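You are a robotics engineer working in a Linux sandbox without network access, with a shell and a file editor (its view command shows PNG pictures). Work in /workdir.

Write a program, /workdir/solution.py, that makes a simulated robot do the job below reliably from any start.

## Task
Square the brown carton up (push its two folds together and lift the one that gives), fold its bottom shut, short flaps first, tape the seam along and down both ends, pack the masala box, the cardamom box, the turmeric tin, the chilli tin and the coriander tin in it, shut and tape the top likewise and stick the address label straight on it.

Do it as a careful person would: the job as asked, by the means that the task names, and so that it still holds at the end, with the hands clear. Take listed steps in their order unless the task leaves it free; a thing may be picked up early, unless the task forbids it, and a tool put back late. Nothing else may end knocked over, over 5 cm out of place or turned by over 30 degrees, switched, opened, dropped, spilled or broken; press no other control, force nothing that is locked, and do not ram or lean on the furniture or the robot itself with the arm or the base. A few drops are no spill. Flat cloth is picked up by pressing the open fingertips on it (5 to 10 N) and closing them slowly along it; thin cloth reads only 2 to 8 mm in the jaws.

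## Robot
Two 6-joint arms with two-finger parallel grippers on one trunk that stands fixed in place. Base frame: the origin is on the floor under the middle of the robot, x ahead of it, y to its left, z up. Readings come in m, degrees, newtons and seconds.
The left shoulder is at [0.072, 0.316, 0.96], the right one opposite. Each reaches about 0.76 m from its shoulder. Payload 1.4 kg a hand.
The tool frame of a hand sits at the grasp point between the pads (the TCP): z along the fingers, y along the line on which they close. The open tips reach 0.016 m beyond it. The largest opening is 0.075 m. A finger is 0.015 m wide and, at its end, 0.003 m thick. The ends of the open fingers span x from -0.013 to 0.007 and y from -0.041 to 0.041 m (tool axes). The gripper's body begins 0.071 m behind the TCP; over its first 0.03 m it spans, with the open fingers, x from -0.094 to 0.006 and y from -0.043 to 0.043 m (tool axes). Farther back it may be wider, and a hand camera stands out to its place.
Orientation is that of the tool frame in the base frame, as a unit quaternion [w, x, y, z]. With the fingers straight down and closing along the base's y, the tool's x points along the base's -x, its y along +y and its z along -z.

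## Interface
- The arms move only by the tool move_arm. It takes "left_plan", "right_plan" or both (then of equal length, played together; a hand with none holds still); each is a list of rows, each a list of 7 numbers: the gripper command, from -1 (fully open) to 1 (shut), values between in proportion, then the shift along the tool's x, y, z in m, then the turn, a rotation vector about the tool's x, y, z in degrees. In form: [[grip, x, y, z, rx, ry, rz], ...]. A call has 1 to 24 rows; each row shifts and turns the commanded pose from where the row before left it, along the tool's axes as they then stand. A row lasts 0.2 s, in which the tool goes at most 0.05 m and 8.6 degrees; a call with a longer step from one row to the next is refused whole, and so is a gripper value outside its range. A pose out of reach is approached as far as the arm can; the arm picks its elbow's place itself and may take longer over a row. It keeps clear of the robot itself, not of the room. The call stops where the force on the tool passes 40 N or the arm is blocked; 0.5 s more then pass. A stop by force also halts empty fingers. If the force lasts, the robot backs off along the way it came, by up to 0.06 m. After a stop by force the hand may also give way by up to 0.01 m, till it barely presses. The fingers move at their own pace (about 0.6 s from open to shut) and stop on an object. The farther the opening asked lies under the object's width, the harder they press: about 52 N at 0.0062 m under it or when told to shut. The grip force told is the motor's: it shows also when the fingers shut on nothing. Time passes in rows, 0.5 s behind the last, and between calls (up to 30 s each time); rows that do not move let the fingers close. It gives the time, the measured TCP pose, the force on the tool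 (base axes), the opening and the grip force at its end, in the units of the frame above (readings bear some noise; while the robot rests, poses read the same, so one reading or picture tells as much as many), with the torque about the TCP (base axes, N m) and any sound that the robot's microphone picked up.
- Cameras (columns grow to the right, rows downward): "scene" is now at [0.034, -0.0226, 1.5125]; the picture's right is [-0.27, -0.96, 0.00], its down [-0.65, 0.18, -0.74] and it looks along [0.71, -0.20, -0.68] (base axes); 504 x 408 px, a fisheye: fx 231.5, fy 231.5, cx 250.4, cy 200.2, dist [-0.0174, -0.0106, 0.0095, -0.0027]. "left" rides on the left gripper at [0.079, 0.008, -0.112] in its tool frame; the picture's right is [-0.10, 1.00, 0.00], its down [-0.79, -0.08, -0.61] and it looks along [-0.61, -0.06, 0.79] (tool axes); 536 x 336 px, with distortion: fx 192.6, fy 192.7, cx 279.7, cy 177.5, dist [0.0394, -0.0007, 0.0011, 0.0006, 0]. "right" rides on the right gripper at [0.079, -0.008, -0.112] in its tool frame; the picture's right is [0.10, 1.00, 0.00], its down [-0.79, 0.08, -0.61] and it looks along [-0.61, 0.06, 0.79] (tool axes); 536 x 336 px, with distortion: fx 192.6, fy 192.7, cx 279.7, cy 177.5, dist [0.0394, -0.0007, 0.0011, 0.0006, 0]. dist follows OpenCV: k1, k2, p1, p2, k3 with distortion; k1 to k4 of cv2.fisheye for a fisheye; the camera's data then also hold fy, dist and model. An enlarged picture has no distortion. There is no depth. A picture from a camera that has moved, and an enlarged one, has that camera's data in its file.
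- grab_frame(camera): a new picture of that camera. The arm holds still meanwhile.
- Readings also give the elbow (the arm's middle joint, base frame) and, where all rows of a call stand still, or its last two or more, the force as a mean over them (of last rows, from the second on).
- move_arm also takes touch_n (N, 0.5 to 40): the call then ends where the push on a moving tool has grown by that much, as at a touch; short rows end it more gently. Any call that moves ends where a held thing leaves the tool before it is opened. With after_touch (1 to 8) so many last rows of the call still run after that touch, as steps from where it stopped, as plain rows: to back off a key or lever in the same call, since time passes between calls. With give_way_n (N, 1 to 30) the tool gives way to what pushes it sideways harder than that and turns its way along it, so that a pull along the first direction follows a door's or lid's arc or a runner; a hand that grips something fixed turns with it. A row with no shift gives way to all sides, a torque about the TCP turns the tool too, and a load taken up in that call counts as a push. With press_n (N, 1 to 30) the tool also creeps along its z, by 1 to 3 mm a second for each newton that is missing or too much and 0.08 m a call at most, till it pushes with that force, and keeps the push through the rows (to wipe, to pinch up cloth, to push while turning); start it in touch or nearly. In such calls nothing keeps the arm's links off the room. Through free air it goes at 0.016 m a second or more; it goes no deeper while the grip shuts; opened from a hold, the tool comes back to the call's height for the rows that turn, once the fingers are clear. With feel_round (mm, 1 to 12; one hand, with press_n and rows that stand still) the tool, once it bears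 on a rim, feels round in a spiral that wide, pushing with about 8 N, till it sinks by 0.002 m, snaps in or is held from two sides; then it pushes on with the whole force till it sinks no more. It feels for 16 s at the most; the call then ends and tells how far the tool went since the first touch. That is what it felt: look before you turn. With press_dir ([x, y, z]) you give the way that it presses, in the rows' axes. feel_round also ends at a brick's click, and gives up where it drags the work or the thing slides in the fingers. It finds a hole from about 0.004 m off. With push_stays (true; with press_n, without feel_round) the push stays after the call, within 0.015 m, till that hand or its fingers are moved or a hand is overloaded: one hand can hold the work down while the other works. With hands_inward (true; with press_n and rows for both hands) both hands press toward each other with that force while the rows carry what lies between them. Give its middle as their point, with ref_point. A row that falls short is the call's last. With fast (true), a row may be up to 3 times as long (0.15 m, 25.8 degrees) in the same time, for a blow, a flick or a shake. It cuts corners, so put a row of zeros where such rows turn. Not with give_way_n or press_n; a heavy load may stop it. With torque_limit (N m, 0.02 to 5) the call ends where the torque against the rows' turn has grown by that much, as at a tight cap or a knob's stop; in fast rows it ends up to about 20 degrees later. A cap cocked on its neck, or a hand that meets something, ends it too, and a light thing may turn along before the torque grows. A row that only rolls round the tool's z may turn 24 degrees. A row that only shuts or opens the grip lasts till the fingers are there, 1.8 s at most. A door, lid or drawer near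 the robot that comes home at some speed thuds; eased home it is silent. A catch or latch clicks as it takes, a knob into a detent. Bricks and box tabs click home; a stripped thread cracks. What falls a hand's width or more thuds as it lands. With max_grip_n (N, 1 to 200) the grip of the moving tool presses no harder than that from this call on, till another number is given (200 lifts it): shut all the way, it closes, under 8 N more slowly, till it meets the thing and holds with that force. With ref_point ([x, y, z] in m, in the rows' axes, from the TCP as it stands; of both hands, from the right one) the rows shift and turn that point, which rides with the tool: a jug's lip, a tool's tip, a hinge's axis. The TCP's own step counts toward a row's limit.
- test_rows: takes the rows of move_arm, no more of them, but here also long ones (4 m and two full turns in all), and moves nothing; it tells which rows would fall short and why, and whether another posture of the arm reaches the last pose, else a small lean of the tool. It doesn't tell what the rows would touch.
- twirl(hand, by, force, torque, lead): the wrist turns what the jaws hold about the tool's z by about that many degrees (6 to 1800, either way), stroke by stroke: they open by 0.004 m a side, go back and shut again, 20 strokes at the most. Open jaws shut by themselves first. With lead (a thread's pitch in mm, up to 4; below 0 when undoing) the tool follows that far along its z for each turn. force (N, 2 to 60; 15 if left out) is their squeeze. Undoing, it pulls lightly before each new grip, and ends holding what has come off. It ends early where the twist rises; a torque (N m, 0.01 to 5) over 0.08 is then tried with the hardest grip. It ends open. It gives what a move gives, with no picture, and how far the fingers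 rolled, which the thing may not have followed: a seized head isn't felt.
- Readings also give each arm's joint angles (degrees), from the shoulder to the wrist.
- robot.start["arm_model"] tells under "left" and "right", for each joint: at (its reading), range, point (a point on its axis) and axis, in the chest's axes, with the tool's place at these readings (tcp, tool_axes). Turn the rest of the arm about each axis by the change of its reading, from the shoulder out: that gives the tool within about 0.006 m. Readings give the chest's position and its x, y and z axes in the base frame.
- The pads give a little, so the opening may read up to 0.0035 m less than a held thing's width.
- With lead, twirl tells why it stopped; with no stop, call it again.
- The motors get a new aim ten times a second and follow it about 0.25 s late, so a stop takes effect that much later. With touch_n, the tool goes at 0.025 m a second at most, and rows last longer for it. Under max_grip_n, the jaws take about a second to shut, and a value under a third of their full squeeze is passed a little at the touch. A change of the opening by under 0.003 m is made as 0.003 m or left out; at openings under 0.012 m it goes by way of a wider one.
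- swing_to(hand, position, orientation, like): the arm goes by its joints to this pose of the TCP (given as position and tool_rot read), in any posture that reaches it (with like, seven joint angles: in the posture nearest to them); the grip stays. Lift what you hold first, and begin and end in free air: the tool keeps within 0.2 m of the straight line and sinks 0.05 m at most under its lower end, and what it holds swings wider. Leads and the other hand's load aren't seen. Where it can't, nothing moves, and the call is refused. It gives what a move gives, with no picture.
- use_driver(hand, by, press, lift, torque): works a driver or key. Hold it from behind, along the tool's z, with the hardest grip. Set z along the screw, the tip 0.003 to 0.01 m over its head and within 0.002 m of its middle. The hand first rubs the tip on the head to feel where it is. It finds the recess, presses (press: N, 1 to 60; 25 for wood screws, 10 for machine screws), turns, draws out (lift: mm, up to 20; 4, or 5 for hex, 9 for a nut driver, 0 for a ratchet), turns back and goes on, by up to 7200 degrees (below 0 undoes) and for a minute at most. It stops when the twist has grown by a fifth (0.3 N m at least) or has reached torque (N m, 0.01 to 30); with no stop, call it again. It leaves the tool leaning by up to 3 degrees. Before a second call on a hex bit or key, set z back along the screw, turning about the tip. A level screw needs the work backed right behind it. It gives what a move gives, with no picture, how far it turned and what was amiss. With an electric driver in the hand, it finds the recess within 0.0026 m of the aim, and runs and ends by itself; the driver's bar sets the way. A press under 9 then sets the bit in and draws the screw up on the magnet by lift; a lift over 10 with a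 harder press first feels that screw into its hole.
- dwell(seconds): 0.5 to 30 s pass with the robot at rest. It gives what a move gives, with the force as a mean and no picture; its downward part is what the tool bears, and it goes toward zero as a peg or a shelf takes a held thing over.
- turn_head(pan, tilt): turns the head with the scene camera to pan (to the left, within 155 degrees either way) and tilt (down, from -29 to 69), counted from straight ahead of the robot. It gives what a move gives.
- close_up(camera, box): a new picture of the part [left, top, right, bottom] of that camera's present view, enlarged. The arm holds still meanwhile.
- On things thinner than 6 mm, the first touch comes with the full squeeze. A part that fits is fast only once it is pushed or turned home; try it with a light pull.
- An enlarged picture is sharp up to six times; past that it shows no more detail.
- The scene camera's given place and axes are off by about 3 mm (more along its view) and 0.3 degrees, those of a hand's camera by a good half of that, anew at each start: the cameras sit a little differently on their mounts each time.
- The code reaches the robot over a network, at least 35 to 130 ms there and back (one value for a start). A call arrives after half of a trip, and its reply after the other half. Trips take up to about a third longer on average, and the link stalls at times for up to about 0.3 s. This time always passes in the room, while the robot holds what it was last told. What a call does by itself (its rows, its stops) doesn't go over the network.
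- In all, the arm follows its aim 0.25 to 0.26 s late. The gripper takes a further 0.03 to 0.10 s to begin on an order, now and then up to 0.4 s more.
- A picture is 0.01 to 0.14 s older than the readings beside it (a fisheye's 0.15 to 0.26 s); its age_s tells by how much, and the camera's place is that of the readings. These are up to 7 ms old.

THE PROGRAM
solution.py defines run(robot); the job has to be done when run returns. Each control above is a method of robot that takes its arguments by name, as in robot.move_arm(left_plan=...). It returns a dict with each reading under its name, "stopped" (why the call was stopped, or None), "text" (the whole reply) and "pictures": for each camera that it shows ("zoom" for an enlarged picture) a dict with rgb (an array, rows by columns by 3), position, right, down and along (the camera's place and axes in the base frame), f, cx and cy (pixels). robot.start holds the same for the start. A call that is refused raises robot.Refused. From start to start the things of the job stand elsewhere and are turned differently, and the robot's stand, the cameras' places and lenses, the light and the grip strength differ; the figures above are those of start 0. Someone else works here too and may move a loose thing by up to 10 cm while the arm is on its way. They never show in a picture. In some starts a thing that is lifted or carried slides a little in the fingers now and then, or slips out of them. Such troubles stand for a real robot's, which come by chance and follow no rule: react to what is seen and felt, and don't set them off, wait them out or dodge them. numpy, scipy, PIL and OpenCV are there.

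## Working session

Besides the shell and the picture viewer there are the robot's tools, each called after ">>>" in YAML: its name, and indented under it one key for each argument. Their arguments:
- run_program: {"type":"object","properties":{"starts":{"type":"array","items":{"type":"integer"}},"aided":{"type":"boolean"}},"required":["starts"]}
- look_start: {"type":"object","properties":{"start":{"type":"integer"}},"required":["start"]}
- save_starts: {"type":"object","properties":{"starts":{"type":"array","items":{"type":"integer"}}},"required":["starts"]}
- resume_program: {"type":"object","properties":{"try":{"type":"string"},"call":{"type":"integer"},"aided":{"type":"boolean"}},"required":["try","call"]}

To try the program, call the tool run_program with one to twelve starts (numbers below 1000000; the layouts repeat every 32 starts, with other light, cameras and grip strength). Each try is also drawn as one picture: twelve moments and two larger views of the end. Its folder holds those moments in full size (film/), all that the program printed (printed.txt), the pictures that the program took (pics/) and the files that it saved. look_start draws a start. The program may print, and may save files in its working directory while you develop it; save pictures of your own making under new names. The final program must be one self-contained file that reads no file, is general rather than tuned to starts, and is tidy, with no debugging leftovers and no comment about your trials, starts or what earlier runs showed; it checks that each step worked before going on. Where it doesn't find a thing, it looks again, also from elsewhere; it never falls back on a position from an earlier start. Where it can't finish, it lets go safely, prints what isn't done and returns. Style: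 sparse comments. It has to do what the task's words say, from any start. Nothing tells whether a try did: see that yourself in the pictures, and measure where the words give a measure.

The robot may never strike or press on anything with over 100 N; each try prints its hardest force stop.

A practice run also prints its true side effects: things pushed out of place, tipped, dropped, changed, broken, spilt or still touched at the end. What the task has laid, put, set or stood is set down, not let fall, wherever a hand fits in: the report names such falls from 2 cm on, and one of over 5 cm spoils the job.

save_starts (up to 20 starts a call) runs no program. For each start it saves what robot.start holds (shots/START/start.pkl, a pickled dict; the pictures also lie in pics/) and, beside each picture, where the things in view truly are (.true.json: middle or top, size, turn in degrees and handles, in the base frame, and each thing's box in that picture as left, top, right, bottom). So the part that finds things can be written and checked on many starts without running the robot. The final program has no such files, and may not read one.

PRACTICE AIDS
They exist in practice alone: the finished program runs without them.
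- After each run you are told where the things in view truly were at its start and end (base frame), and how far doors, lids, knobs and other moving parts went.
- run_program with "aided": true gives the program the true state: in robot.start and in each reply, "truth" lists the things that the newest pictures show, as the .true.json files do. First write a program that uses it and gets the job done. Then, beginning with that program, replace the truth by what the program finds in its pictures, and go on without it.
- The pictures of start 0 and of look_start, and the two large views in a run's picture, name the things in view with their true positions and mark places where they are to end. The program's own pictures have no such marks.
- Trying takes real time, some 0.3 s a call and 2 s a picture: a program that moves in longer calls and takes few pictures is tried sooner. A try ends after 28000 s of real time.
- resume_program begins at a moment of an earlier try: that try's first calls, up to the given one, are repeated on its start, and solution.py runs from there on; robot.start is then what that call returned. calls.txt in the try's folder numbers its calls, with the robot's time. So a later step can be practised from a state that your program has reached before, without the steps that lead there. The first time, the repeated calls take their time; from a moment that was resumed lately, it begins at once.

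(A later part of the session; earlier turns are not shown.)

```bash
cd /workdir; python3 - <<'E'
import json,pickle,numpy as np
from PIL import Image
for s in range(32):
    T={}
    for c in ['scene','left','right']:
        d=json.load(open(f'shots/{s}/pics/000_{c}.true.json'))
        for t in d['things']: T[t['name']]=t
    st=pickle.load(open(f'shots/{s}/start.pkl','rb'))
    print('---',s,st['head pan, tilt'],st['left_position'],st['right_position'])
    for k,t in T.items():
        print('  ',k[:30],t.get('centre',t.get('top')),t.get('size',''),t.get('yaw',''),t.get('pivot',''),t.get('axis',''),t.get('handles',''),t.get('now','')) if s<4 or 'carton' in k or 'gun' in k or 'feeder' in k else None
ims=[Image.open(f'shots/{s}/pics/000_scene.png') for s in range(32)]
for k in range(3):
    W=Image.new('RGB',(504*4,408*3))
    for i,im in enumerate(ims[k*12:k*12+12]): W.paste(im,(i%4*504,i//4*408))
    W.save(f'/tmp/sheet{k}.png')
E
```

```text
--- 0 [-15.8, 42.6] [0.2427, 0.5996, 0.9568] [0.3002, -0.3892, 0.9844]
   masala box [0.46, 0.426, 0.758] [0.085, 0.048, 0.036] 59.0    
   brown carton inside [0.485, 0.128, 0.818] [0.208, 0.138] -104.0    
   cardamom box [0.586, 0.473, 0.758] [0.085, 0.048, 0.036] -104.0    
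   turmeric tin [0.677, 0.32, 0.76] [0.054, 0.054, 0.041] 44.0    
   chilli tin [0.341, 0.356, 0.76] [0.054, 0.054, 0.041] -115.0    
   coriander tin [0.684, 0.105, 0.76] [0.054, 0.054, 0.041] -145.0    
   address label [0.406, -0.443, 0.815] [0.076, 0.114, 0.0] -112.0    
   label feeder [0.43, -0.453, 0.777] [0.12, 0.118, 0.075] -112.0    
   red tape gun [0.538, -0.281, 0.769] [0.307, 0.125, 0.058] 2.0   [[0.446, -0.302, 0.769]] 
   brown carton right bottom flap [0.401, -0.042, 0.744]   [0.439, -0.051, 0.744] [0.24, 0.97, -0.03] [[0.378, -0.011, 0.744]] -0.0
   brown carton right wall [0.484, -0.062, 0.744]   [0.502, 0.011, 0.743] [-0.97, 0.24, 0.0]  2.0
--- 1 [16.4, 64.6] [0.313, 0.4071, 1.0017] [0.2718, 0.0253, 0.9563]
   brown carton [0.354, 0.114, 0.742] [0.22, 0.101, 0.004] -67.0    
   masala box [0.6, 0.451, 0.758] [0.085, 0.048, 0.036] 135.0    
   brown carton inside [0.312, 0.096, 0.818] [0.208, 0.138] -67.0    
   cardamom box [0.317, 0.455, 0.758] [0.085, 0.048, 0.036] -159.0    
   turmeric tin [0.444, 0.369, 0.76] [0.054, 0.054, 0.041] 114.0    
   chilli tin [0.361, 0.55, 0.76] [0.054, 0.054, 0.041] -108.0    
   coriander tin [0.413, 0.284, 0.76] [0.054, 0.054, 0.041] -9.0    
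   address label [0.345, -0.41, 0.815] [0.076, 0.114, 0.0] -82.0    
   brown carton front bottom flap [0.272, 0.079, 0.742]   [0.307, 0.094, 0.742] [-0.39, 0.92, 0.0] [[0.23, 0.1, 0.742]] 0.0
   brown carton back bottom flap [0.33, -0.059, 0.751]   [0.365, -0.044, 0.751] [0.39, -0.92, 0.0] [[0.317, -0.103, 0.751]] 0.0
   brown carton left bottom flap [0.262, 0.113, 0.748]   [0.297, 0.128, 0.748] [0.39, -0.92, 0.03] [[0.244, 0.079, 0.749]] 0.0
   brown carton back wall [0.412, -0.024, 0.751]   [0.455, -0.126, 0.749] [-0.92, -0.39, 0.0]  178.0
   brown carton left wall [0.34, 0.146, 0.748]   [0.369, 0.077, 0.749] [-0.92, -0.39, 0.0]  2.0
   brown carton front top flap [0.435, 0.148, 0.742]   [0.4, 0.133, 0.742] [0.39, -0.92, 0.0] [[0.463, 0.16, 0.742]] 0.0
   brown carton left top flap [0.418, 0.179, 0.748]   [0.383, 0.164, 0.748] [-0.39, 0.92, -0.03] [[0.445, 0.191, 0.748]] 0.0
   brown carton back top flap [0.494, 0.01, 0.751]   [0.459, -0.005, 0.751] [-0.39, 0.92, 0.0] [[0.521, 0.022, 0.751]] 0.0
--- 2 [5.7, 53.5] [0.165, 0.5397, 0.9831] [0.2722, -0.0037, 0.9563]
   masala box [0.378, 0.426, 0.758] [0.085, 0.048, 0.036] -6.0    
   brown carton inside [0.456, 0.168, 0.818] [0.208, 0.138] -120.0    
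   cardamom box [0.659, 0.379, 0.758] [0.085, 0.048, 0.036] -106.0    
   turmeric tin [0.619, 0.585, 0.76] [0.054, 0.054, 0.041] 94.0    
   chilli tin [0.512, 0.554, 0.76] [0.054, 0.054, 0.041] -97.0    
   coriander tin [0.548, 0.383, 0.76] [0.054, 0.054, 0.041] 50.0    
   address label [0.397, -0.371, 0.815] [0.076, 0.114, 0.0] -89.0    
   brown carton right bottom flap [0.33, 0.027, 0.744]   [0.363, 0.008, 0.744] [0.49, 0.87, -0.03] [[0.316, 0.062, 0.744]] -0.0
   brown carton back bottom flap [0.344, 0.059, 0.751]   [0.377, 0.04, 0.751] [-0.49, -0.87, 0.0] [[0.3, 0.043, 0.751]] 0.0
   brown carton back wall [0.421, 0.015, 0.751]   [0.367, -0.08, 0.749] [-0.87, 0.49, 0.0]  178.0
   brown carton back top flap [0.498, -0.029, 0.751]   [0.465, -0.01, 0.751] [0.49, 0.87, 0.0] [[0.524, -0.043, 0.751]] 0.0
   brown carton front bottom flap [0.418, 0.189, 0.742]   [0.451, 0.171, 0.742] [0.49, 0.87, 0.0] [[0.41, 0.235, 0.742]] 0.0
   brown carton left bottom flap [0.439, 0.218, 0.748]   [0.472, 0.199, 0.748] [-0.49, -0.87, 0.03] [[0.401, 0.212, 0.749]] 0.0
   red tape gun [0.488, -0.181, 0.769] [0.307, 0.125, 0.058] 2.0   [[0.396, -0.202, 0.769]] 
   brown carton left wall [0.512, 0.176, 0.748]   [0.475, 0.111, 0.749] [-0.87, 0.49, 0.0]  2.0
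   brown carton front top flap [0.572, 0.102, 0.742]   [0.539, 0.12, 0.742] [-0.49, -0.87, 0.0] [[0.598, 0.087, 0.742]] 0.0
--- 3 [12.1, 61.4] [0.3139, 0.4105, 0.9998] [0.273, -0.0055, 0.9561]
   brown carton [0.424, 0.126, 0.742] [0.22, 0.101, 0.004] -91.0    
   masala box [0.315, 0.299, 0.758] [0.085, 0.048, 0.036] -98.0    
   brown carton inside [0.379, 0.127, 0.818] [0.208, 0.138] -91.0    
   cardamom box [0.584, 0.362, 0.758] [0.085, 0.048, 0.036] 14.0    
   turmeric tin [0.396, 0.35, 0.76] [0.054, 0.054, 0.041] -86.0    
   chilli tin [0.507, 0.467, 0.76] [0.054, 0.054, 0.041] 75.0    
   coriander tin [0.622, 0.484, 0.76] [0.054, 0.054, 0.041] -100.0    
   address label [0.494, -0.416, 0.815] [0.076, 0.114, 0.0] -95.0    
   brown carton back bottom flap [0.332, -0.022, 0.751]   [0.37, -0.023, 0.751] [-0.02, -1.0, 0.0] [[0.301, -0.057, 0.751]] 0.0
   brown carton back wall [0.421, -0.024, 0.751]   [0.419, -0.134, 0.749] [-1.0, 0.02, 0.0]  178.0
   brown carton front bottom flap [0.335, 0.128, 0.742]   [0.373, 0.127, 0.742] [0.02, 1.0, 0.0] [[0.306, 0.164, 0.742]] 0.0
   brown carton left bottom flap [0.34, 0.163, 0.748]   [0.378, 0.162, 0.748] [-0.02, -1.0, 0.03] [[0.309, 0.14, 0.749]] 0.0
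   brown carton left wall [0.425, 0.161, 0.748]   [0.423, 0.086, 0.749] [-1.0, 0.02, 0.0]  2.0
   brown carton back top flap [0.51, -0.026, 0.751]   [0.471, -0.025, 0.751] [0.02, 1.0, 0.0] [[0.539, -0.026, 0.751]] 0.0
   brown carton front top flap [0.513, 0.124, 0.742]   [0.474, 0.125, 0.742] [-0.02, -1.0, 0.0] [[0.542, 0.124, 0.742]] 0.0
   brown carton left top flap [0.509, 0.159, 0.748]   [0.471, 0.16, 0.748] [0.02, 1.0, -0.03] [[0.539, 0.159, 0.748]] 0.0
--- 4 [9.4, 52.6] [0.3294, 0.2768, 0.9853] [0.3033, -0.3826, 0.9792]
   brown carton [0.415, 0.075, 0.742] [0.22, 0.101, 0.004] -90.0    
   brown carton inside [0.37, 0.075, 0.818] [0.208, 0.138] -90.0    
   label feeder [0.431, -0.43, 0.777] [0.12, 0.118, 0.075] -90.0    
   red tape gun [0.438, -0.281, 0.769] [0.307, 0.125, 0.058] 2.0   [[0.346, -0.302, 0.769]] 
   brown carton left bottom flap [0.33, 0.11, 0.748]   [0.368, 0.11, 0.748] [0.0, -1.0, 0.03] [[0.3, 0.086, 0.749]] 0.0
   brown carton left wall [0.415, 0.11, 0.748]   [0.415, 0.035, 0.749] [-1.0, 0.0, 0.0]  2.0
   brown carton front bottom flap [0.326, 0.075, 0.742]   [0.364, 0.075, 0.742] [0.0, 1.0, 0.0] [[0.296, 0.111, 0.742]] 0.0
   brown carton left top flap [0.5, 0.11, 0.748]   [0.462, 0.11, 0.748] [0.0, 1.0, -0.03] [[0.53, 0.11, 0.748]] 0.0
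   brown carton front top flap [0.504, 0.075, 0.742]   [0.466, 0.075, 0.742] [0.0, -1.0, 0.0] [[0.534, 0.075, 0.742]] 0.0
   brown carton right bottom flap [0.33, -0.11, 0.744]   [0.368, -0.11, 0.744] [0.0, 1.0, -0.03] [[0.3, -0.086, 0.744]] -0.0
--- 5 [-9.1, 52.3] [0.307, 0.2466, 0.9555] [0.2917, -0.4075, 0.9532]
   brown carton [0.434, 0.035, 0.742] [0.22, 0.101, 0.004] -76.0    
   brown carton inside [0.391, 0.025, 0.818] [0.208, 0.138] -76.0    
   label feeder [0.43, -0.444, 0.777] [0.12, 0.118, 0.075] -85.0    
   brown carton left bottom flap [0.344, 0.05, 0.748]   [0.381, 0.059, 0.748] [0.23, -0.97, 0.03] [[0.32, 0.019, 0.749]] 0.0
   brown carton left wall [0.426, 0.07, 0.748]   [0.444, -0.003, 0.749] [-0.97, -0.23, 0.0]  2.0
   brown carton front bottom flap [0.348, 0.015, 0.742]   [0.385, 0.024, 0.742] [-0.23, 0.97, 0.0] [[0.311, 0.042, 0.742]] 0.0
   red tape gun [0.488, -0.281, 0.769] [0.307, 0.125, 0.058] 2.0   [[0.396, -0.302, 0.769]] 
   brown carton left top flap [0.509, 0.089, 0.748]   [0.472, 0.08, 0.748] [-0.23, 0.97, -0.03] [[0.538, 0.096, 0.748]] 0.0
   brown carton right bottom flap [0.395, -0.164, 0.744]   [0.432, -0.155, 0.744] [-0.23, 0.97, -0.03] [[0.361, -0.148, 0.744]] -0.0
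   brown carton back bottom flap [0.383, -0.131, 0.751]   [0.42, -0.122, 0.751] [0.23, -0.97, 0.0] [[0.362, -0.173, 0.751]] 0.0
--- 6 [7.9, 68.8] [0.2985, 0.556, 0.9558] [0.3155, -0.1128, 0.9559]
   brown carton [0.405, -0.033, 0.742] [0.22, 0.101, 0.004] -95.0    
   brown carton inside [0.36, -0.029, 0.818] [0.208, 0.138] -95.0    
   brown carton back bottom flap [0.302, -0.174, 0.751]   [0.34, -0.178, 0.751] [-0.1, -1.0, 0.0] [[0.269, -0.207, 0.751]] 0.0
   brown carton back wall [0.391, -0.183, 0.751]   [0.38, -0.292, 0.749] [-1.0, 0.1, 0.0]  178.0
   brown carton front bottom flap [0.316, -0.025, 0.742]   [0.354, -0.028, 0.742] [0.1, 1.0, 0.0] [[0.29, 0.014, 0.742]] 0.0
   brown carton left bottom flap [0.324, 0.01, 0.748]   [0.362, 0.006, 0.748] [-0.1, -0.99, 0.03] [[0.292, -0.011, 0.749]] 0.0
   brown carton left wall [0.408, 0.002, 0.748]   [0.401, -0.073, 0.749] [-1.0, 0.1, 0.0]  2.0
   brown carton back top flap [0.479, -0.191, 0.751]   [0.441, -0.187, 0.751] [0.1, 1.0, 0.0] [[0.509, -0.194, 0.751]] 0.0
   brown carton front top flap [0.493, -0.042, 0.742]   [0.455, -0.038, 0.742] [-0.1, -1.0, 0.0] [[0.523, -0.045, 0.742]] 0.0
   brown carton left top flap [0.493, -0.006, 0.748]   [0.455, -0.003, 0.748] [0.1, 0.99, -0.03] [[0.522, -0.009, 0.748]] 0.0
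--- 7 [-9.6, 51.5] [0.3551, 0.2955, 0.9552] [0.2708, -0.0273, 0.956]
   brown carton [0.415, 0.075, 0.742] [0.22, 0.101, 0.004] -90.0    
   brown carton inside [0.37, 0.075, 0.818] [0.208, 0.138] -90.0    
   brown carton back bottom flap [0.326, -0.075, 0.751]   [0.364, -0.075, 0.751] [0.0, -1.0, 0.0] [[0.296, -0.111, 0.751]] 0.0
   brown carton front bottom flap [0.326, 0.075, 0.742]   [0.364, 0.075, 0.742] [0.0, 1.0, 0.0] [[0.296, 0.111, 0.742]] 0.0
   brown carton back wall [0.415, -0.075, 0.751]   [0.415, -0.185, 0.749] [-1.0, 0.0, 0.0]  178.0
   brown carton left bottom flap [0.33, 0.11, 0.748]   [0.368, 0.11, 0.748] [0.0, -1.0, 0.03] [[0.3, 0.086, 0.749]] 0.0
   brown carton left wall [0.415, 0.11, 0.748]   [0.415, 0.035, 0.749] [-1.0, 0.0, 0.0]  2.0
   brown carton back top flap [0.504, -0.075, 0.751]   [0.466, -0.075, 0.751] [0.0, 1.0, 0.0] [[0.534, -0.075, 0.751]] 0.0
   brown carton left top flap [0.5, 0.11, 0.748]   [0.462, 0.11, 0.748] [0.0, 1.0, -0.03] [[0.53, 0.11, 0.748]] 0.0
   brown carton front top flap [0.504, 0.075, 0.742]   [0.466, 0.075, 0.742] [0.0, -1.0, 0.0] [[0.534, 0.075, 0.742]] 0.0
--- 8 [-17.8, 68.8] [0.2748, 0.5768, 0.9557] [0.2872, -0.4143, 0.9532]
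   brown carton [0.387, 0.043, 0.742] [0.22, 0.101, 0.004] -80.0    
   brown carton inside [0.343, 0.035, 0.818] [0.208, 0.138] -80.0    
   label feeder [0.386, -0.49, 0.777] [0.12, 0.118, 0.075] -98.0    
   red tape gun [0.438, -0.331, 0.769] [0.307, 0.125, 0.058] 2.0   [[0.346, -0.352, 0.769]] 
   brown carton right bottom flap [0.335, -0.154, 0.744]   [0.373, -0.147, 0.744] [-0.17, 0.98, -0.03] [[0.301, -0.136, 0.744]] -0.0
   brown carton back bottom flap [0.325, -0.12, 0.751]   [0.363, -0.114, 0.751] [0.17, -0.98, 0.0] [[0.302, -0.16, 0.751]] 0.0
   brown carton right wall [0.419, -0.14, 0.744]   [0.406, -0.065, 0.743] [-0.98, -0.17, 0.0]  2.0
   brown carton back wall [0.413, -0.105, 0.751]   [0.432, -0.213, 0.749] [-0.98, -0.17, 0.0]  178.0
   brown carton back top flap [0.5, -0.089, 0.751]   [0.462, -0.096, 0.751] [-0.17, 0.98, 0.0] [[0.529, -0.084, 0.751]] 0.0
--- 9 [-0.7, 46.1] [0.3308, 0.3177, 0.9796] [0.2736, -0.0145, 0.9558]
   brown carton [0.349, 0.067, 0.742] [0.22, 0.101, 0.004] -60.0    
   brown carton inside [0.31, 0.045, 0.818] [0.208, 0.138] -60.0    
   brown carton front bottom flap [0.272, 0.023, 0.742]   [0.305, 0.042, 0.742] [-0.49, 0.87, 0.0] [[0.228, 0.04, 0.742]] 0.0
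   brown carton left bottom flap [0.258, 0.056, 0.748]   [0.291, 0.075, 0.748] [0.49, -0.87, 0.03] [[0.244, 0.02, 0.749]] 0.0
   brown carton back bottom flap [0.345, -0.107, 0.751]   [0.379, -0.088, 0.751] [0.49, -0.87, 0.0] [[0.337, -0.153, 0.751]] 0.0
   brown carton left wall [0.332, 0.098, 0.748]   [0.369, 0.032, 0.749] [-0.87, -0.49, 0.0]  2.0
   brown carton back wall [0.423, -0.063, 0.751]   [0.477, -0.159, 0.749] [-0.87, -0.49, 0.0]  178.0
   brown carton left top flap [0.405, 0.14, 0.748]   [0.372, 0.121, 0.748] [-0.49, 0.87, -0.03] [[0.431, 0.154, 0.748]] 0.0
   brown carton front top flap [0.426, 0.111, 0.742]   [0.393, 0.092, 0.742] [0.49, -0.87, 0.0] [[0.452, 0.126, 0.742]] 0.0
   brown carton back top flap [0.5, -0.019, 0.751]   [0.467, -0.038, 0.751] [-0.49, 0.87, 0.0] [[0.526, -0.005, 0.751]] 0.0
   red tape gun [0.388, -0.281, 0.769] [0.307, 0.125, 0.058] 2.0   [[0.296, -0.302, 0.769]] 
--- 10 [-1.3, 44.7] [0.2568, 0.5897, 0.956] [0.2671, -0.0554, 0.9559]
   brown carton [0.299, 0.005, 0.742] [0.22, 0.101, 0.004] -86.0    
   brown carton inside [0.254, 0.002, 0.818] [0.208, 0.138] -86.0    
   brown carton back wall [0.309, -0.144, 0.751]   [0.317, -0.254, 0.749] [-1.0, -0.07, 0.0]  178.0
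   brown carton front bottom flap [0.21, -0.001, 0.742]   [0.248, 0.002, 0.742] [-0.07, 1.0, 0.0] [[0.178, 0.033, 0.742]] 0.0
   brown carton back bottom flap [0.221, -0.15, 0.751]   [0.259, -0.148, 0.751] [0.07, -1.0, 0.0] [[0.193, -0.188, 0.751]] 0.0
   brown carton left wall [0.297, 0.04, 0.748]   [0.302, -0.035, 0.749] [-1.0, -0.07, 0.0]  2.0
   brown carton left bottom flap [0.212, 0.034, 0.748]   [0.25, 0.037, 0.748] [0.07, -1.0, 0.03] [[0.184, 0.008, 0.749]] 0.0
   brown carton front top flap [0.388, 0.011, 0.742]   [0.349, 0.009, 0.742] [0.07, -1.0, 0.0] [[0.417, 0.013, 0.742]] 0.0
   brown carton back top flap [0.398, -0.138, 0.751]   [0.36, -0.141, 0.751] [-0.07, 1.0, 0.0] [[0.428, -0.136, 0.751]] 0.0
   brown carton left top flap [0.381, 0.046, 0.748]   [0.343, 0.043, 0.748] [-0.07, 1.0, -0.03] [[0.411, 0.048, 0.748]] 0.0
--- 11 [-13.3, 64.3] [0.3368, 0.2074, 0.9556] [0.2849, -0.4184, 0.9533]
   brown carton [0.432, 0.021, 0.742] [0.22, 0.101, 0.004] -87.0    
   brown carton inside [0.387, 0.019, 0.818] [0.208, 0.138] -87.0    
   brown carton left bottom flap [0.345, 0.052, 0.748]   [0.383, 0.054, 0.748] [0.05, -1.0, 0.03] [[0.316, 0.027, 0.749]] 0.0
   red tape gun [0.438, -0.331, 0.769] [0.307, 0.125, 0.058] 2.0   [[0.346, -0.352, 0.769]] 
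   brown carton left wall [0.43, 0.056, 0.748]   [0.434, -0.019, 0.749] [-1.0, -0.05, 0.0]  2.0
   label feeder [0.476, -0.519, 0.777] [0.12, 0.118, 0.075] -67.0    
   brown carton front bottom flap [0.343, 0.017, 0.742]   [0.381, 0.019, 0.742] [-0.05, 1.0, 0.0] [[0.311, 0.051, 0.742]] 0.0
   brown carton left top flap [0.515, 0.061, 0.748]   [0.477, 0.059, 0.748] [-0.05, 1.0, -0.03] [[0.544, 0.062, 0.748]] 0.0
   brown carton right bottom flap [0.356, -0.168, 0.744]   [0.394, -0.166, 0.744] [-0.05, 1.0, -0.03] [[0.325, -0.145, 0.744]] -0.0
   brown carton front top flap [0.52, 0.026, 0.742]   [0.482, 0.024, 0.742] [0.05, -1.0, 0.0] [[0.55, 0.027, 0.742]] 0.0
--- 12 [10.6, 63.2] [0.2818, 0.1832, 1.024] [0.2704, -0.048, 1.0016]
   brown carton inside [0.4, 0.087, 0.818] [0.208, 0.138] -81.0    
   brown carton back bottom flap [0.379, -0.068, 0.751]   [0.416, -0.063, 0.751] [0.15, -0.99, 0.0] [[0.354, -0.108, 0.751]] 0.0
   brown carton left bottom flap [0.355, 0.115, 0.748]   [0.393, 0.121, 0.748] [0.15, -0.99, 0.03] [[0.329, 0.087, 0.749]] 0.0
   brown carton front bottom flap [0.356, 0.08, 0.742]   [0.394, 0.086, 0.742] [-0.15, 0.99, 0.0] [[0.321, 0.111, 0.742]] 0.0
< truncated lines 157-212 >
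...tom flap [0.344, 0.082, 0.742]   [0.382, 0.087, 0.742] [-0.12, 0.99, 0.0] [[0.31, 0.114, 0.742]] 0.0
   brown carton back wall [0.451, -0.056, 0.751]   [0.464, -0.165, 0.749] [-0.99, -0.12, 0.0]  178.0
   brown carton left bottom flap [0.344, 0.117, 0.748]   [0.382, 0.122, 0.748] [0.12, -0.99, 0.03] [[0.317, 0.09, 0.749]] 0.0
   brown carton left wall [0.428, 0.128, 0.748]   [0.437, 0.053, 0.749] [-0.99, -0.12, 0.0]  2.0
   brown carton back top flap [0.539, -0.045, 0.751]   [0.501, -0.05, 0.751] [-0.12, 0.99, 0.0] [[0.568, -0.041, 0.751]] 0.0
   red tape gun [0.488, -0.231, 0.769] [0.307, 0.125, 0.058] 2.0   [[0.396, -0.252, 0.769]] 
   brown carton front top flap [0.521, 0.104, 0.742]   [0.483, 0.099, 0.742] [0.12, -0.99, 0.0] [[0.55, 0.108, 0.742]] 0.0
--- 19 [-19.6, 68.8] [0.3061, 0.2977, 0.9549] [0.3021, -0.384, 0.9549]
   brown carton [0.392, 0.097, 0.742] [0.22, 0.101, 0.004] -86.0    
   brown carton inside [0.347, 0.094, 0.818] [0.208, 0.138] -86.0    
   brown carton left bottom flap [0.304, 0.126, 0.748]   [0.343, 0.129, 0.748] [0.07, -1.0, 0.03] [[0.276, 0.1, 0.749]] 0.0
   brown carton left wall [0.389, 0.132, 0.748]   [0.394, 0.057, 0.749] [-1.0, -0.07, 0.0]  2.0
   label feeder [0.52, -0.406, 0.777] [0.12, 0.118, 0.075] -62.0    
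   brown carton front bottom flap [0.303, 0.091, 0.742]   [0.341, 0.093, 0.742] [-0.07, 1.0, 0.0] [[0.271, 0.124, 0.742]] 0.0
   brown carton left top flap [0.474, 0.138, 0.748]   [0.436, 0.135, 0.748] [-0.07, 1.0, -0.03] [[0.504, 0.14, 0.748]] 0.0
   red tape gun [0.488, -0.231, 0.769] [0.307, 0.125, 0.058] 2.0   [[0.396, -0.252, 0.769]] 
   brown carton front top flap [0.48, 0.103, 0.742]   [0.442, 0.101, 0.742] [0.07, -1.0, 0.0] [[0.51, 0.105, 0.742]] 0.0
   brown carton right bottom flap [0.32, -0.094, 0.744]   [0.358, -0.091, 0.744] [-0.07, 1.0, -0.03] [[0.289, -0.072, 0.744]] -0.0
--- 20 [-13.3, 68.8] [0.245, 0.5987, 0.9554] [0.2998, -0.3915, 0.9781]
   brown carton [0.432, 0.101, 0.742] [0.22, 0.101, 0.004] -94.0    
   brown carton inside [0.387, 0.104, 0.818] [0.208, 0.138] -94.0    
   red tape gun [0.438, -0.281, 0.769] [0.307, 0.125, 0.058] 2.0   [[0.346, -0.302, 0.769]] 
   label feeder [0.498, -0.476, 0.777] [0.12, 0.118, 0.075] -101.0    
   brown carton right bottom flap [0.335, -0.078, 0.744]   [0.373, -0.081, 0.744] [0.07, 1.0, -0.03] [[0.307, -0.052, 0.744]] -0.0
   brown carton right wall [0.42, -0.084, 0.744]   [0.425, -0.009, 0.743] [-1.0, 0.07, 0.0]  2.0
   brown carton back bottom flap [0.333, -0.043, 0.751]   [0.371, -0.046, 0.751] [-0.07, -1.0, 0.0] [[0.301, -0.077, 0.751]] 0.0
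   brown carton back wall [0.422, -0.049, 0.751]   [0.415, -0.159, 0.749] [-1.0, 0.07, 0.0]  178.0
--- 21 [1.0, 45.6] [0.2996, 0.4018, 0.9843] [0.2708, 0.0393, 0.9565]
   brown carton [0.375, 0.081, 0.742] [0.22, 0.101, 0.004] -13.0    
   brown carton inside [0.365, 0.037, 0.818] [0.208, 0.138] -13.0    
   brown carton left bottom flap [0.321, 0.006, 0.748]   [0.33, 0.043, 0.748] [0.97, -0.22, 0.03] [[0.338, -0.028, 0.749]] 0.0
   brown carton left wall [0.34, 0.089, 0.748]   [0.414, 0.072, 0.749] [-0.22, -0.97, 0.0]  2.0
   brown carton front bottom flap [0.355, -0.006, 0.742]   [0.363, 0.032, 0.742] [-0.97, 0.22, 0.0] [[0.313, -0.027, 0.742]] 0.0
   brown carton left top flap [0.36, 0.172, 0.748]   [0.351, 0.134, 0.748] [-0.97, 0.22, -0.03] [[0.366, 0.201, 0.748]] 0.0
   brown carton front top flap [0.395, 0.167, 0.742]   [0.386, 0.13, 0.742] [0.97, -0.22, 0.0] [[0.401, 0.196, 0.742]] 0.0
   brown carton back bottom flap [0.501, -0.039, 0.751]   [0.509, -0.002, 0.751] [0.97, -0.22, 0.0] [[0.529, -0.076, 0.751]] 0.0
   red tape gun [0.388, -0.181, 0.769] [0.307, 0.125, 0.058] 2.0   [[0.296, -0.202, 0.769]] 
   brown carton back wall [0.521, 0.047, 0.751]   [0.628, 0.023, 0.749] [-0.22, -0.97, 0.0]  178.0
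--- 22 [4.1, 57.0] [0.2246, 0.6079, 0.955] [0.2716, -0.0236, 0.9562]
   brown carton [0.464, 0.146, 0.742] [0.22, 0.101, 0.004] -93.0    
   brown carton inside [0.42, 0.148, 0.818] [0.208, 0.138] -93.0    
   brown carton back bottom flap [0.368, 0.001, 0.751]   [0.406, -0.001, 0.751] [-0.05, -1.0, 0.0] [[0.336, -0.033, 0.751]] 0.0
   brown carton back wall [0.456, -0.004, 0.751]   [0.45, -0.114, 0.749] [-1.0, 0.05, 0.0]  178.0
   brown carton front bottom flap [0.375, 0.15, 0.742]   [0.414, 0.148, 0.742] [0.05, 1.0, 0.0] [[0.348, 0.187, 0.742]] 0.0
   brown carton left bottom flap [0.381, 0.185, 0.748]   [0.419, 0.183, 0.748] [-0.05, -1.0, 0.03] [[0.35, 0.163, 0.749]] 0.0
   brown carton back top flap [0.545, -0.009, 0.751]   [0.507, -0.007, 0.751] [0.05, 1.0, 0.0] [[0.575, -0.01, 0.751]] 0.0
   brown carton left wall [0.466, 0.181, 0.748]   [0.462, 0.106, 0.749] [-1.0, 0.05, 0.0]  2.0
   red tape gun [0.488, -0.231, 0.769] [0.307, 0.125, 0.058] 2.0   [[0.396, -0.252, 0.769]] 
   brown carton front top flap [0.553, 0.141, 0.742]   [0.515, 0.143, 0.742] [-0.05, -1.0, 0.0] [[0.583, 0.139, 0.742]] 0.0
--- 23 [17.4, 49.7] [0.3028, 0.2538, 0.9552] [0.3058, -0.3741, 0.9549]
   brown carton [0.365, 0.075, 0.742] [0.22, 0.101, 0.004] -90.0    
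   brown carton inside [0.32, 0.075, 0.818] [0.208, 0.138] -90.0    
   label feeder [0.381, -0.43, 0.777] [0.12, 0.118, 0.075] -90.0    
   red tape gun [0.388, -0.281, 0.769] [0.307, 0.125, 0.058] 2.0   [[0.296, -0.302, 0.769]] 
   brown carton left bottom flap [0.28, 0.11, 0.748]   [0.318, 0.11, 0.748] [0.0, -1.0, 0.03] [[0.25, 0.086, 0.749]] 0.0
   brown carton left wall [0.365, 0.11, 0.748]   [0.365, 0.035, 0.749] [-1.0, 0.0, 0.0]  2.0
   brown carton front bottom flap [0.276, 0.075, 0.742]   [0.314, 0.075, 0.742] [0.0, 1.0, 0.0] [[0.246, 0.111, 0.742]] 0.0
   brown carton left top flap [0.45, 0.11, 0.748]   [0.412, 0.11, 0.748] [0.0, 1.0, -0.03] [[0.48, 0.11, 0.748]] 0.0
   brown carton front top flap [0.454, 0.075, 0.742]   [0.416, 0.075, 0.742] [0.0, -1.0, 0.0] [[0.484, 0.075, 0.742]] 0.0
   brown carton right bottom flap [0.28, -0.11, 0.744]   [0.318, -0.11, 0.744] [0.0, 1.0, -0.03] [[0.25, -0.086, 0.744]] -0.0
--- 24 [-18.0, 68.8] [0.3143, 0.311, 0.9553] [0.2731, -0.0049, 0.9562]
   brown carton [0.409, 0.13, 0.742] [0.22, 0.101, 0.004] -104.0    
   brown carton inside [0.366, 0.141, 0.818] [0.208, 0.138] -104.0    
   brown carton back bottom flap [0.287, 0.006, 0.751]   [0.324, -0.003, 0.751] [-0.24, -0.97, 0.0] [[0.249, -0.021, 0.751]] 0.0
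   brown carton back wall [0.373, -0.016, 0.751]   [0.346, -0.122, 0.749] [-0.97, 0.24, 0.0]  178.0
   brown carton left bottom flap [0.336, 0.184, 0.748]   [0.373, 0.175, 0.748] [-0.24, -0.97, 0.03] [[0.301, 0.168, 0.749]] 0.0
   brown carton front bottom flap [0.323, 0.151, 0.742]   [0.36, 0.142, 0.742] [0.24, 0.97, 0.0] [[0.303, 0.193, 0.742]] 0.0
   brown carton left wall [0.418, 0.164, 0.748]   [0.4, 0.091, 0.749] [-0.97, 0.24, 0.0]  2.0
   brown carton back top flap [0.459, -0.037, 0.751]   [0.422, -0.028, 0.751] [0.24, 0.97, 0.0] [[0.488, -0.045, 0.751]] 0.0
   brown carton left top flap [0.5, 0.143, 0.748]   [0.463, 0.152, 0.748] [0.24, 0.97, -0.03] [[0.529, 0.136, 0.748]] 0.0
   brown carton front top flap [0.496, 0.108, 0.742]   [0.458, 0.117, 0.742] [-0.24, -0.97, 0.0] [[0.524, 0.101, 0.742]] 0.0
--- 25 [-25.3, 68.8] [0.2221, 0.5041, 1.0004] [0.2889, -0.4133, 0.9544]
   brown carton [0.465, 0.025, 0.742] [0.22, 0.101, 0.004] -90.0    
   brown carton inside [0.42, 0.025, 0.818] [0.208, 0.138] -90.0    
   label feeder [0.481, -0.48, 0.777] [0.12, 0.118, 0.075] -90.0    
   red tape gun [0.488, -0.331, 0.769] [0.307, 0.125, 0.058] 2.0   [[0.396, -0.352, 0.769]] 
   brown carton right bottom flap [0.38, -0.16, 0.744]   [0.418, -0.16, 0.744] [0.0, 1.0, -0.03] [[0.35, -0.136, 0.744]] -0.0
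   brown carton back bottom flap [0.376, -0.125, 0.751]   [0.414, -0.125, 0.751] [0.0, -1.0, 0.0] [[0.346, -0.161, 0.751]] 0.0
   brown carton right wall [0.465, -0.16, 0.744]   [0.465, -0.085, 0.743] [-1.0, 0.0, 0.0]  2.0
   brown carton back wall [0.465, -0.125, 0.751]   [0.465, -0.235, 0.749] [-1.0, 0.0, 0.0]  178.0
   brown carton back top flap [0.554, -0.125, 0.751]   [0.516, -0.125, 0.751] [0.0, 1.0, 0.0] [[0.584, -0.125, 0.751]] 0.0
--- 26 [-3.7, 68.8] [0.3396, 0.2034, 0.9803] [0.291, -0.4109, 0.9538]
   brown carton [0.415, 0.025, 0.742] [0.22, 0.101, 0.004] -90.0    
   brown carton inside [0.37, 0.025, 0.818] [0.208, 0.138] -90.0    
   label feeder [0.431, -0.48, 0.777] [0.12, 0.118, 0.075] -90.0    
   red tape gun [0.438, -0.331, 0.769] [0.307, 0.125, 0.058] 2.0   [[0.346, -0.352, 0.769]] 
   brown carton left bottom flap [0.33, 0.06, 0.748]   [0.368, 0.06, 0.748] [0.0, -1.0, 0.03] [[0.3, 0.036, 0.749]] 0.0
   brown carton left wall [0.415, 0.06, 0.748]   [0.415, -0.015, 0.749] [-1.0, 0.0, 0.0]  2.0
   brown carton front bottom flap [0.326, 0.025, 0.742]   [0.364, 0.025, 0.742] [0.0, 1.0, 0.0] [[0.296, 0.061, 0.742]] 0.0
   brown carton left top flap [0.5, 0.06, 0.748]   [0.462, 0.06, 0.748] [0.0, 1.0, -0.03] [[0.53, 0.06, 0.748]] 0.0
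   brown carton right bottom flap [0.33, -0.16, 0.744]   [0.368, -0.16, 0.744] [0.0, 1.0, -0.03] [[0.3, -0.136, 0.744]] -0.0
   brown carton front top flap [0.504, 0.025, 0.742]   [0.466, 0.025, 0.742] [0.0, -1.0, 0.0] [[0.534, 0.025, 0.742]] 0.0
--- 27 [19.5, 68.8] [0.1963, 0.622, 0.9553] [0.3124, -0.3544, 0.9537]
   brown carton [0.4, 0.102, 0.742] [0.22, 0.101, 0.004] -96.0    
   brown carton inside [0.356, 0.107, 0.818] [0.208, 0.138] -96.0    
   label feeder [0.437, -0.393, 0.777] [0.12, 0.118, 0.075] -111.0    
   red tape gun [0.438, -0.231, 0.769] [0.307, 0.125, 0.058] 2.0   [[0.346, -0.252, 0.769]] 
   brown carton right wall [0.379, -0.082, 0.744]   [0.388, -0.007, 0.743] [-0.99, 0.11, 0.0]  2.0
   brown carton right bottom flap [0.295, -0.072, 0.744]   [0.333, -0.076, 0.744] [0.11, 0.99, -0.03] [[0.268, -0.045, 0.744]] -0.0
   brown carton back wall [0.383, -0.047, 0.751]   [0.371, -0.156, 0.749] [-0.99, 0.11, 0.0]  178.0
   brown carton back bottom flap [0.295, -0.037, 0.751]   [0.333, -0.041, 0.751] [-0.11, -0.99, 0.0] [[0.261, -0.069, 0.751]] 0.0
   brown carton back top flap [0.471, -0.057, 0.751]   [0.433, -0.052, 0.751] [0.11, 0.99, 0.0] [[0.501, -0.06, 0.751]] 0.0
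--- 28 [-6.0, 50.3] [0.327, 0.3023, 0.9551] [0.301, -0.3859, 0.9536]
   brown carton [0.415, 0.075, 0.742] [0.22, 0.101, 0.004] -90.0    
   brown carton inside [0.37, 0.075, 0.818] [0.208, 0.138] -90.0    
   label feeder [0.431, -0.43, 0.777] [0.12, 0.118, 0.075] -90.0    
   red tape gun [0.438, -0.281, 0.769] [0.307, 0.125, 0.058] 2.0   [[0.346, -0.302, 0.769]] 
   brown carton left bottom flap [0.33, 0.11, 0.748]   [0.368, 0.11, 0.748] [0.0, -1.0, 0.03] [[0.3, 0.086, 0.749]] 0.0
   brown carton left wall [0.415, 0.11, 0.748]   [0.415, 0.035, 0.749] [-1.0, 0.0, 0.0]  2.0
   brown carton front bottom flap [0.326, 0.075, 0.742]   [0.364, 0.075, 0.742] [0.0, 1.0, 0.0] [[0.296, 0.111, 0.742]] 0.0
   brown carton left top flap [0.5, 0.11, 0.748]   [0.462, 0.11, 0.748] [0.0, 1.0, -0.03] [[0.53, 0.11, 0.748]] 0.0
   brown carton right bottom flap [0.33, -0.11, 0.744]   [0.368, -0.11, 0.744] [0.0, 1.0, -0.03] [[0.3, -0.086, 0.744]] -0.0
   brown carton front top flap [0.504, 0.075, 0.742]   [0.466, 0.075, 0.742] [0.0, -1.0, 0.0] [[0.534, 0.075, 0.742]] 0.0
--- 29 [21.3, 68.8] [0.2922, 0.3688, 0.9555] [0.2725, 0.0305, 0.9563]
   brown carton [0.298, 0.12, 0.742] [0.22, 0.101, 0.004] -76.0    
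   brown carton inside [0.255, 0.109, 0.818] [0.208, 0.138] -76.0    
   brown carton back bottom flap [0.249, -0.047, 0.751]   [0.286, -0.038, 0.751] [0.25, -0.97, 0.0] [[0.229, -0.089, 0.751]] 0.0
   brown carton back wall [0.335, -0.025, 0.751]   [0.362, -0.132, 0.749] [-0.97, -0.25, 0.0]  178.0
   brown carton front bottom flap [0.212, 0.098, 0.742]   [0.249, 0.108, 0.742] [-0.25, 0.97, 0.0] [[0.174, 0.125, 0.742]] 0.0
   brown carton left bottom flap [0.207, 0.133, 0.748]   [0.244, 0.143, 0.748] [0.25, -0.97, 0.03] [[0.184, 0.103, 0.749]] 0.0
   brown carton left wall [0.289, 0.154, 0.748]   [0.308, 0.082, 0.749] [-0.97, -0.25, 0.0]  2.0
   brown carton back top flap [0.421, -0.003, 0.751]   [0.384, -0.013, 0.751] [-0.25, 0.97, 0.0] [[0.45, 0.004, 0.751]] 0.0
   brown carton front top flap [0.384, 0.142, 0.742]   [0.347, 0.133, 0.742] [0.25, -0.97, 0.0] [[0.413, 0.149, 0.742]] 0.0
   brown carton left top flap [0.372, 0.175, 0.748]   [0.335, 0.166, 0.748] [-0.25, 0.97, -0.03] [[0.4, 0.182, 0.748]] 0.0
   red tape gun [0.388, -0.231, 0.769] [0.307, 0.125, 0.058] 2.0   [[0.296, -0.252, 0.769]] 
--- 30 [-14.8, 66.7] [0.3163, 0.2388, 0.9552] [0.3258, -0.078, 0.9562]
   brown carton [0.389, 0.026, 0.742] [0.22, 0.101, 0.004] -97.0    
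   brown carton inside [0.345, 0.032, 0.818] [0.208, 0.138] -97.0    
   brown carton back bottom flap [0.282, -0.111, 0.751]   [0.32, -0.116, 0.751] [-0.13, -0.99, 0.0] [[0.248, -0.143, 0.751]] 0.0
   brown carton back wall [0.37, -0.123, 0.751]   [0.356, -0.232, 0.749] [-0.99, 0.13, 0.0]  178.0
   brown carton front bottom flap [0.301, 0.037, 0.742]   [0.339, 0.032, 0.742] [0.13, 0.99, 0.0] [[0.276, 0.076, 0.742]] 0.0
   brown carton back top flap [0.458, -0.134, 0.751]   [0.42, -0.129, 0.751] [0.13, 0.99, 0.0] [[0.488, -0.138, 0.751]] 0.0
   brown carton left bottom flap [0.309, 0.072, 0.748]   [0.347, 0.067, 0.748] [-0.13, -0.99, 0.03] [[0.276, 0.052, 0.749]] 0.0
   brown carton left wall [0.393, 0.061, 0.748]   [0.384, -0.014, 0.749] [-0.99, 0.13, 0.0]  2.0
   brown carton front top flap [0.477, 0.015, 0.742]   [0.439, 0.02, 0.742] [-0.13, -0.99, 0.0] [[0.506, 0.011, 0.742]] 0.0
   brown carton left top flap [0.478, 0.05, 0.748]   [0.44, 0.055, 0.748] [0.13, 0.99, -0.03] [[0.507, 0.046, 0.748]] 0.0
--- 31 [6.1, 36.1] [0.1962, 0.5203, 0.9831] [0.273, -0.0007, 0.9565]
   brown carton [0.439, 0.12, 0.742] [0.22, 0.101, 0.004] -95.0    
   brown carton inside [0.395, 0.124, 0.818] [0.208, 0.138] -95.0    
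   brown carton back bottom flap [0.337, -0.021, 0.751]   [0.375, -0.025, 0.751] [-0.09, -1.0, 0.0] [[0.304, -0.054, 0.751]] 0.0
   brown carton right bottom flap [0.337, -0.056, 0.744]   [0.375, -0.06, 0.744] [0.09, 0.99, -0.03] [[0.31, -0.03, 0.744]] -0.0
   brown carton front bottom flap [0.351, 0.128, 0.742]   [0.389, 0.125, 0.742] [0.09, 1.0, 0.0] [[0.325, 0.167, 0.742]] 0.0
   brown carton back wall [0.425, -0.029, 0.751]   [0.415, -0.139, 0.749] [-1.0, 0.09, 0.0]  178.0
   brown carton left bottom flap [0.358, 0.163, 0.748]   [0.396, 0.159, 0.748] [-0.09, -0.99, 0.03] [[0.326, 0.142, 0.749]] 0.0
   brown carton left wall [0.443, 0.155, 0.748]   [0.436, 0.08, 0.749] [-1.0, 0.09, 0.0]  2.0
   brown carton back top flap [0.514, -0.038, 0.751]   [0.476, -0.034, 0.751] [0.09, 1.0, 0.0] [[0.543, -0.041, 0.751]] 0.0
   brown carton front top flap [0.528, 0.112, 0.742]   [0.49, 0.115, 0.742] [-0.09, -1.0, 0.0] [[0.557, 0.109, 0.742]] 0.0
   brown carton left top flap [0.527, 0.147, 0.748]   [0.489, 0.15, 0.748] [0.09, 0.99, -0.03] [[0.557, 0.144, 0.748]] 0.0
```

View /tmp/sheet0.png

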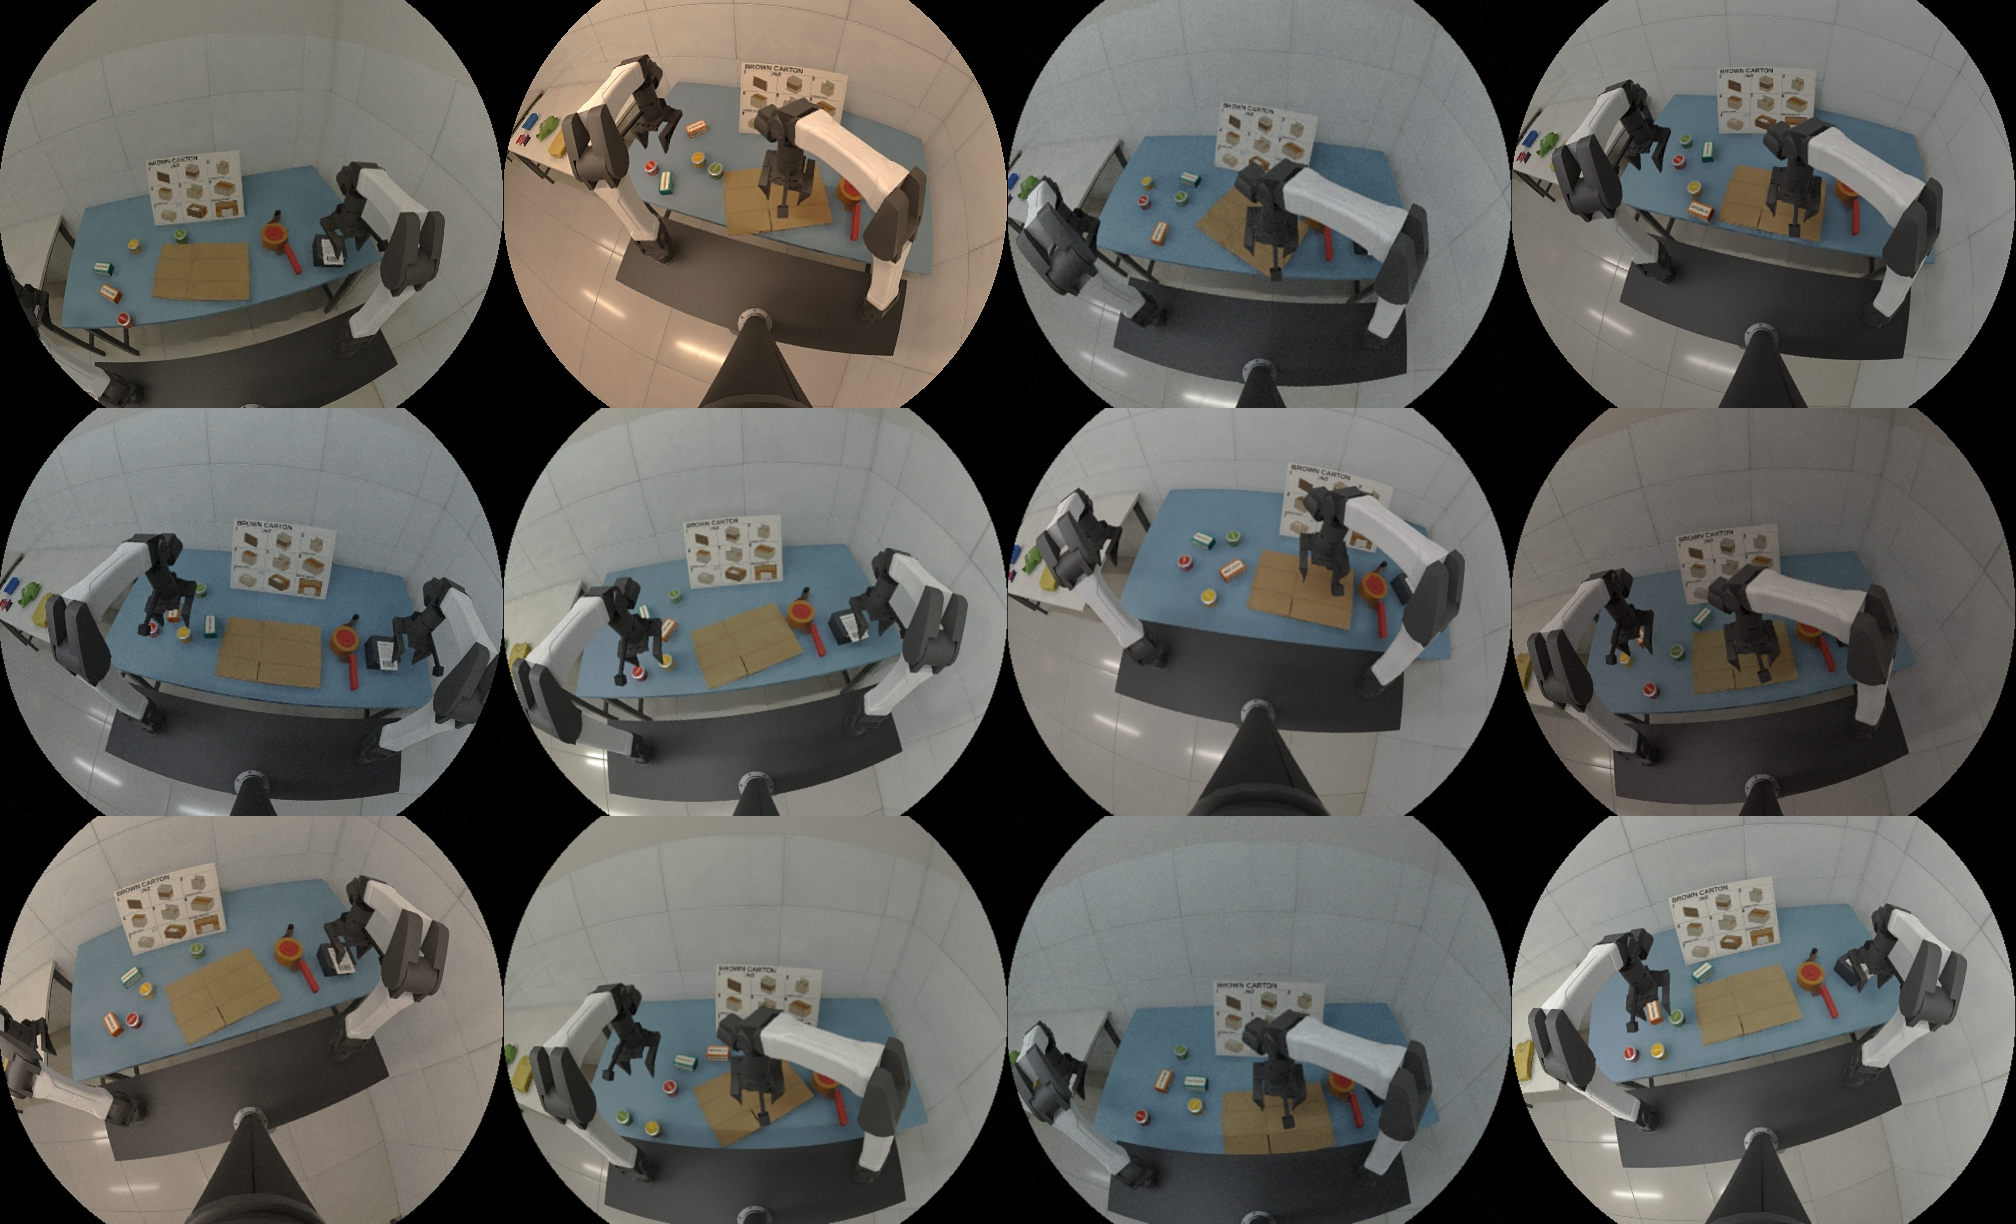

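```bash
cd /workdir; cat > solution.py <<'E'
import numpy as np, json
from PIL import Image
def run(robot):
    print(json.dumps(robot.start.get('truth'),indent=0)[:200])
    def z(box,name,cam='scene'):
        r=robot.close_up(camera=cam,box=box)
        p=r['pictures']['zoom']
        print(name,{k:(v if k!='rgb' else v.shape) for k,v in p.items()})
        Image.fromarray(p['rgb']).save(name+'.png')
        return r
    r=z([222,105,342,200],'card')
    print(r['text'])
    z([228,125,288,170],'card_a')
    z([275,125,335,170],'card_b')
    z([228,150,288,195],'card_c')
    z([275,155,335,200],'card_d')
    z([310,170,410,290],'gun')
    z([205,200,335,290],'carton')
    z([355,215,410,270],'feeder')
    print(r.keys())
E
```

```text
(no output)
```

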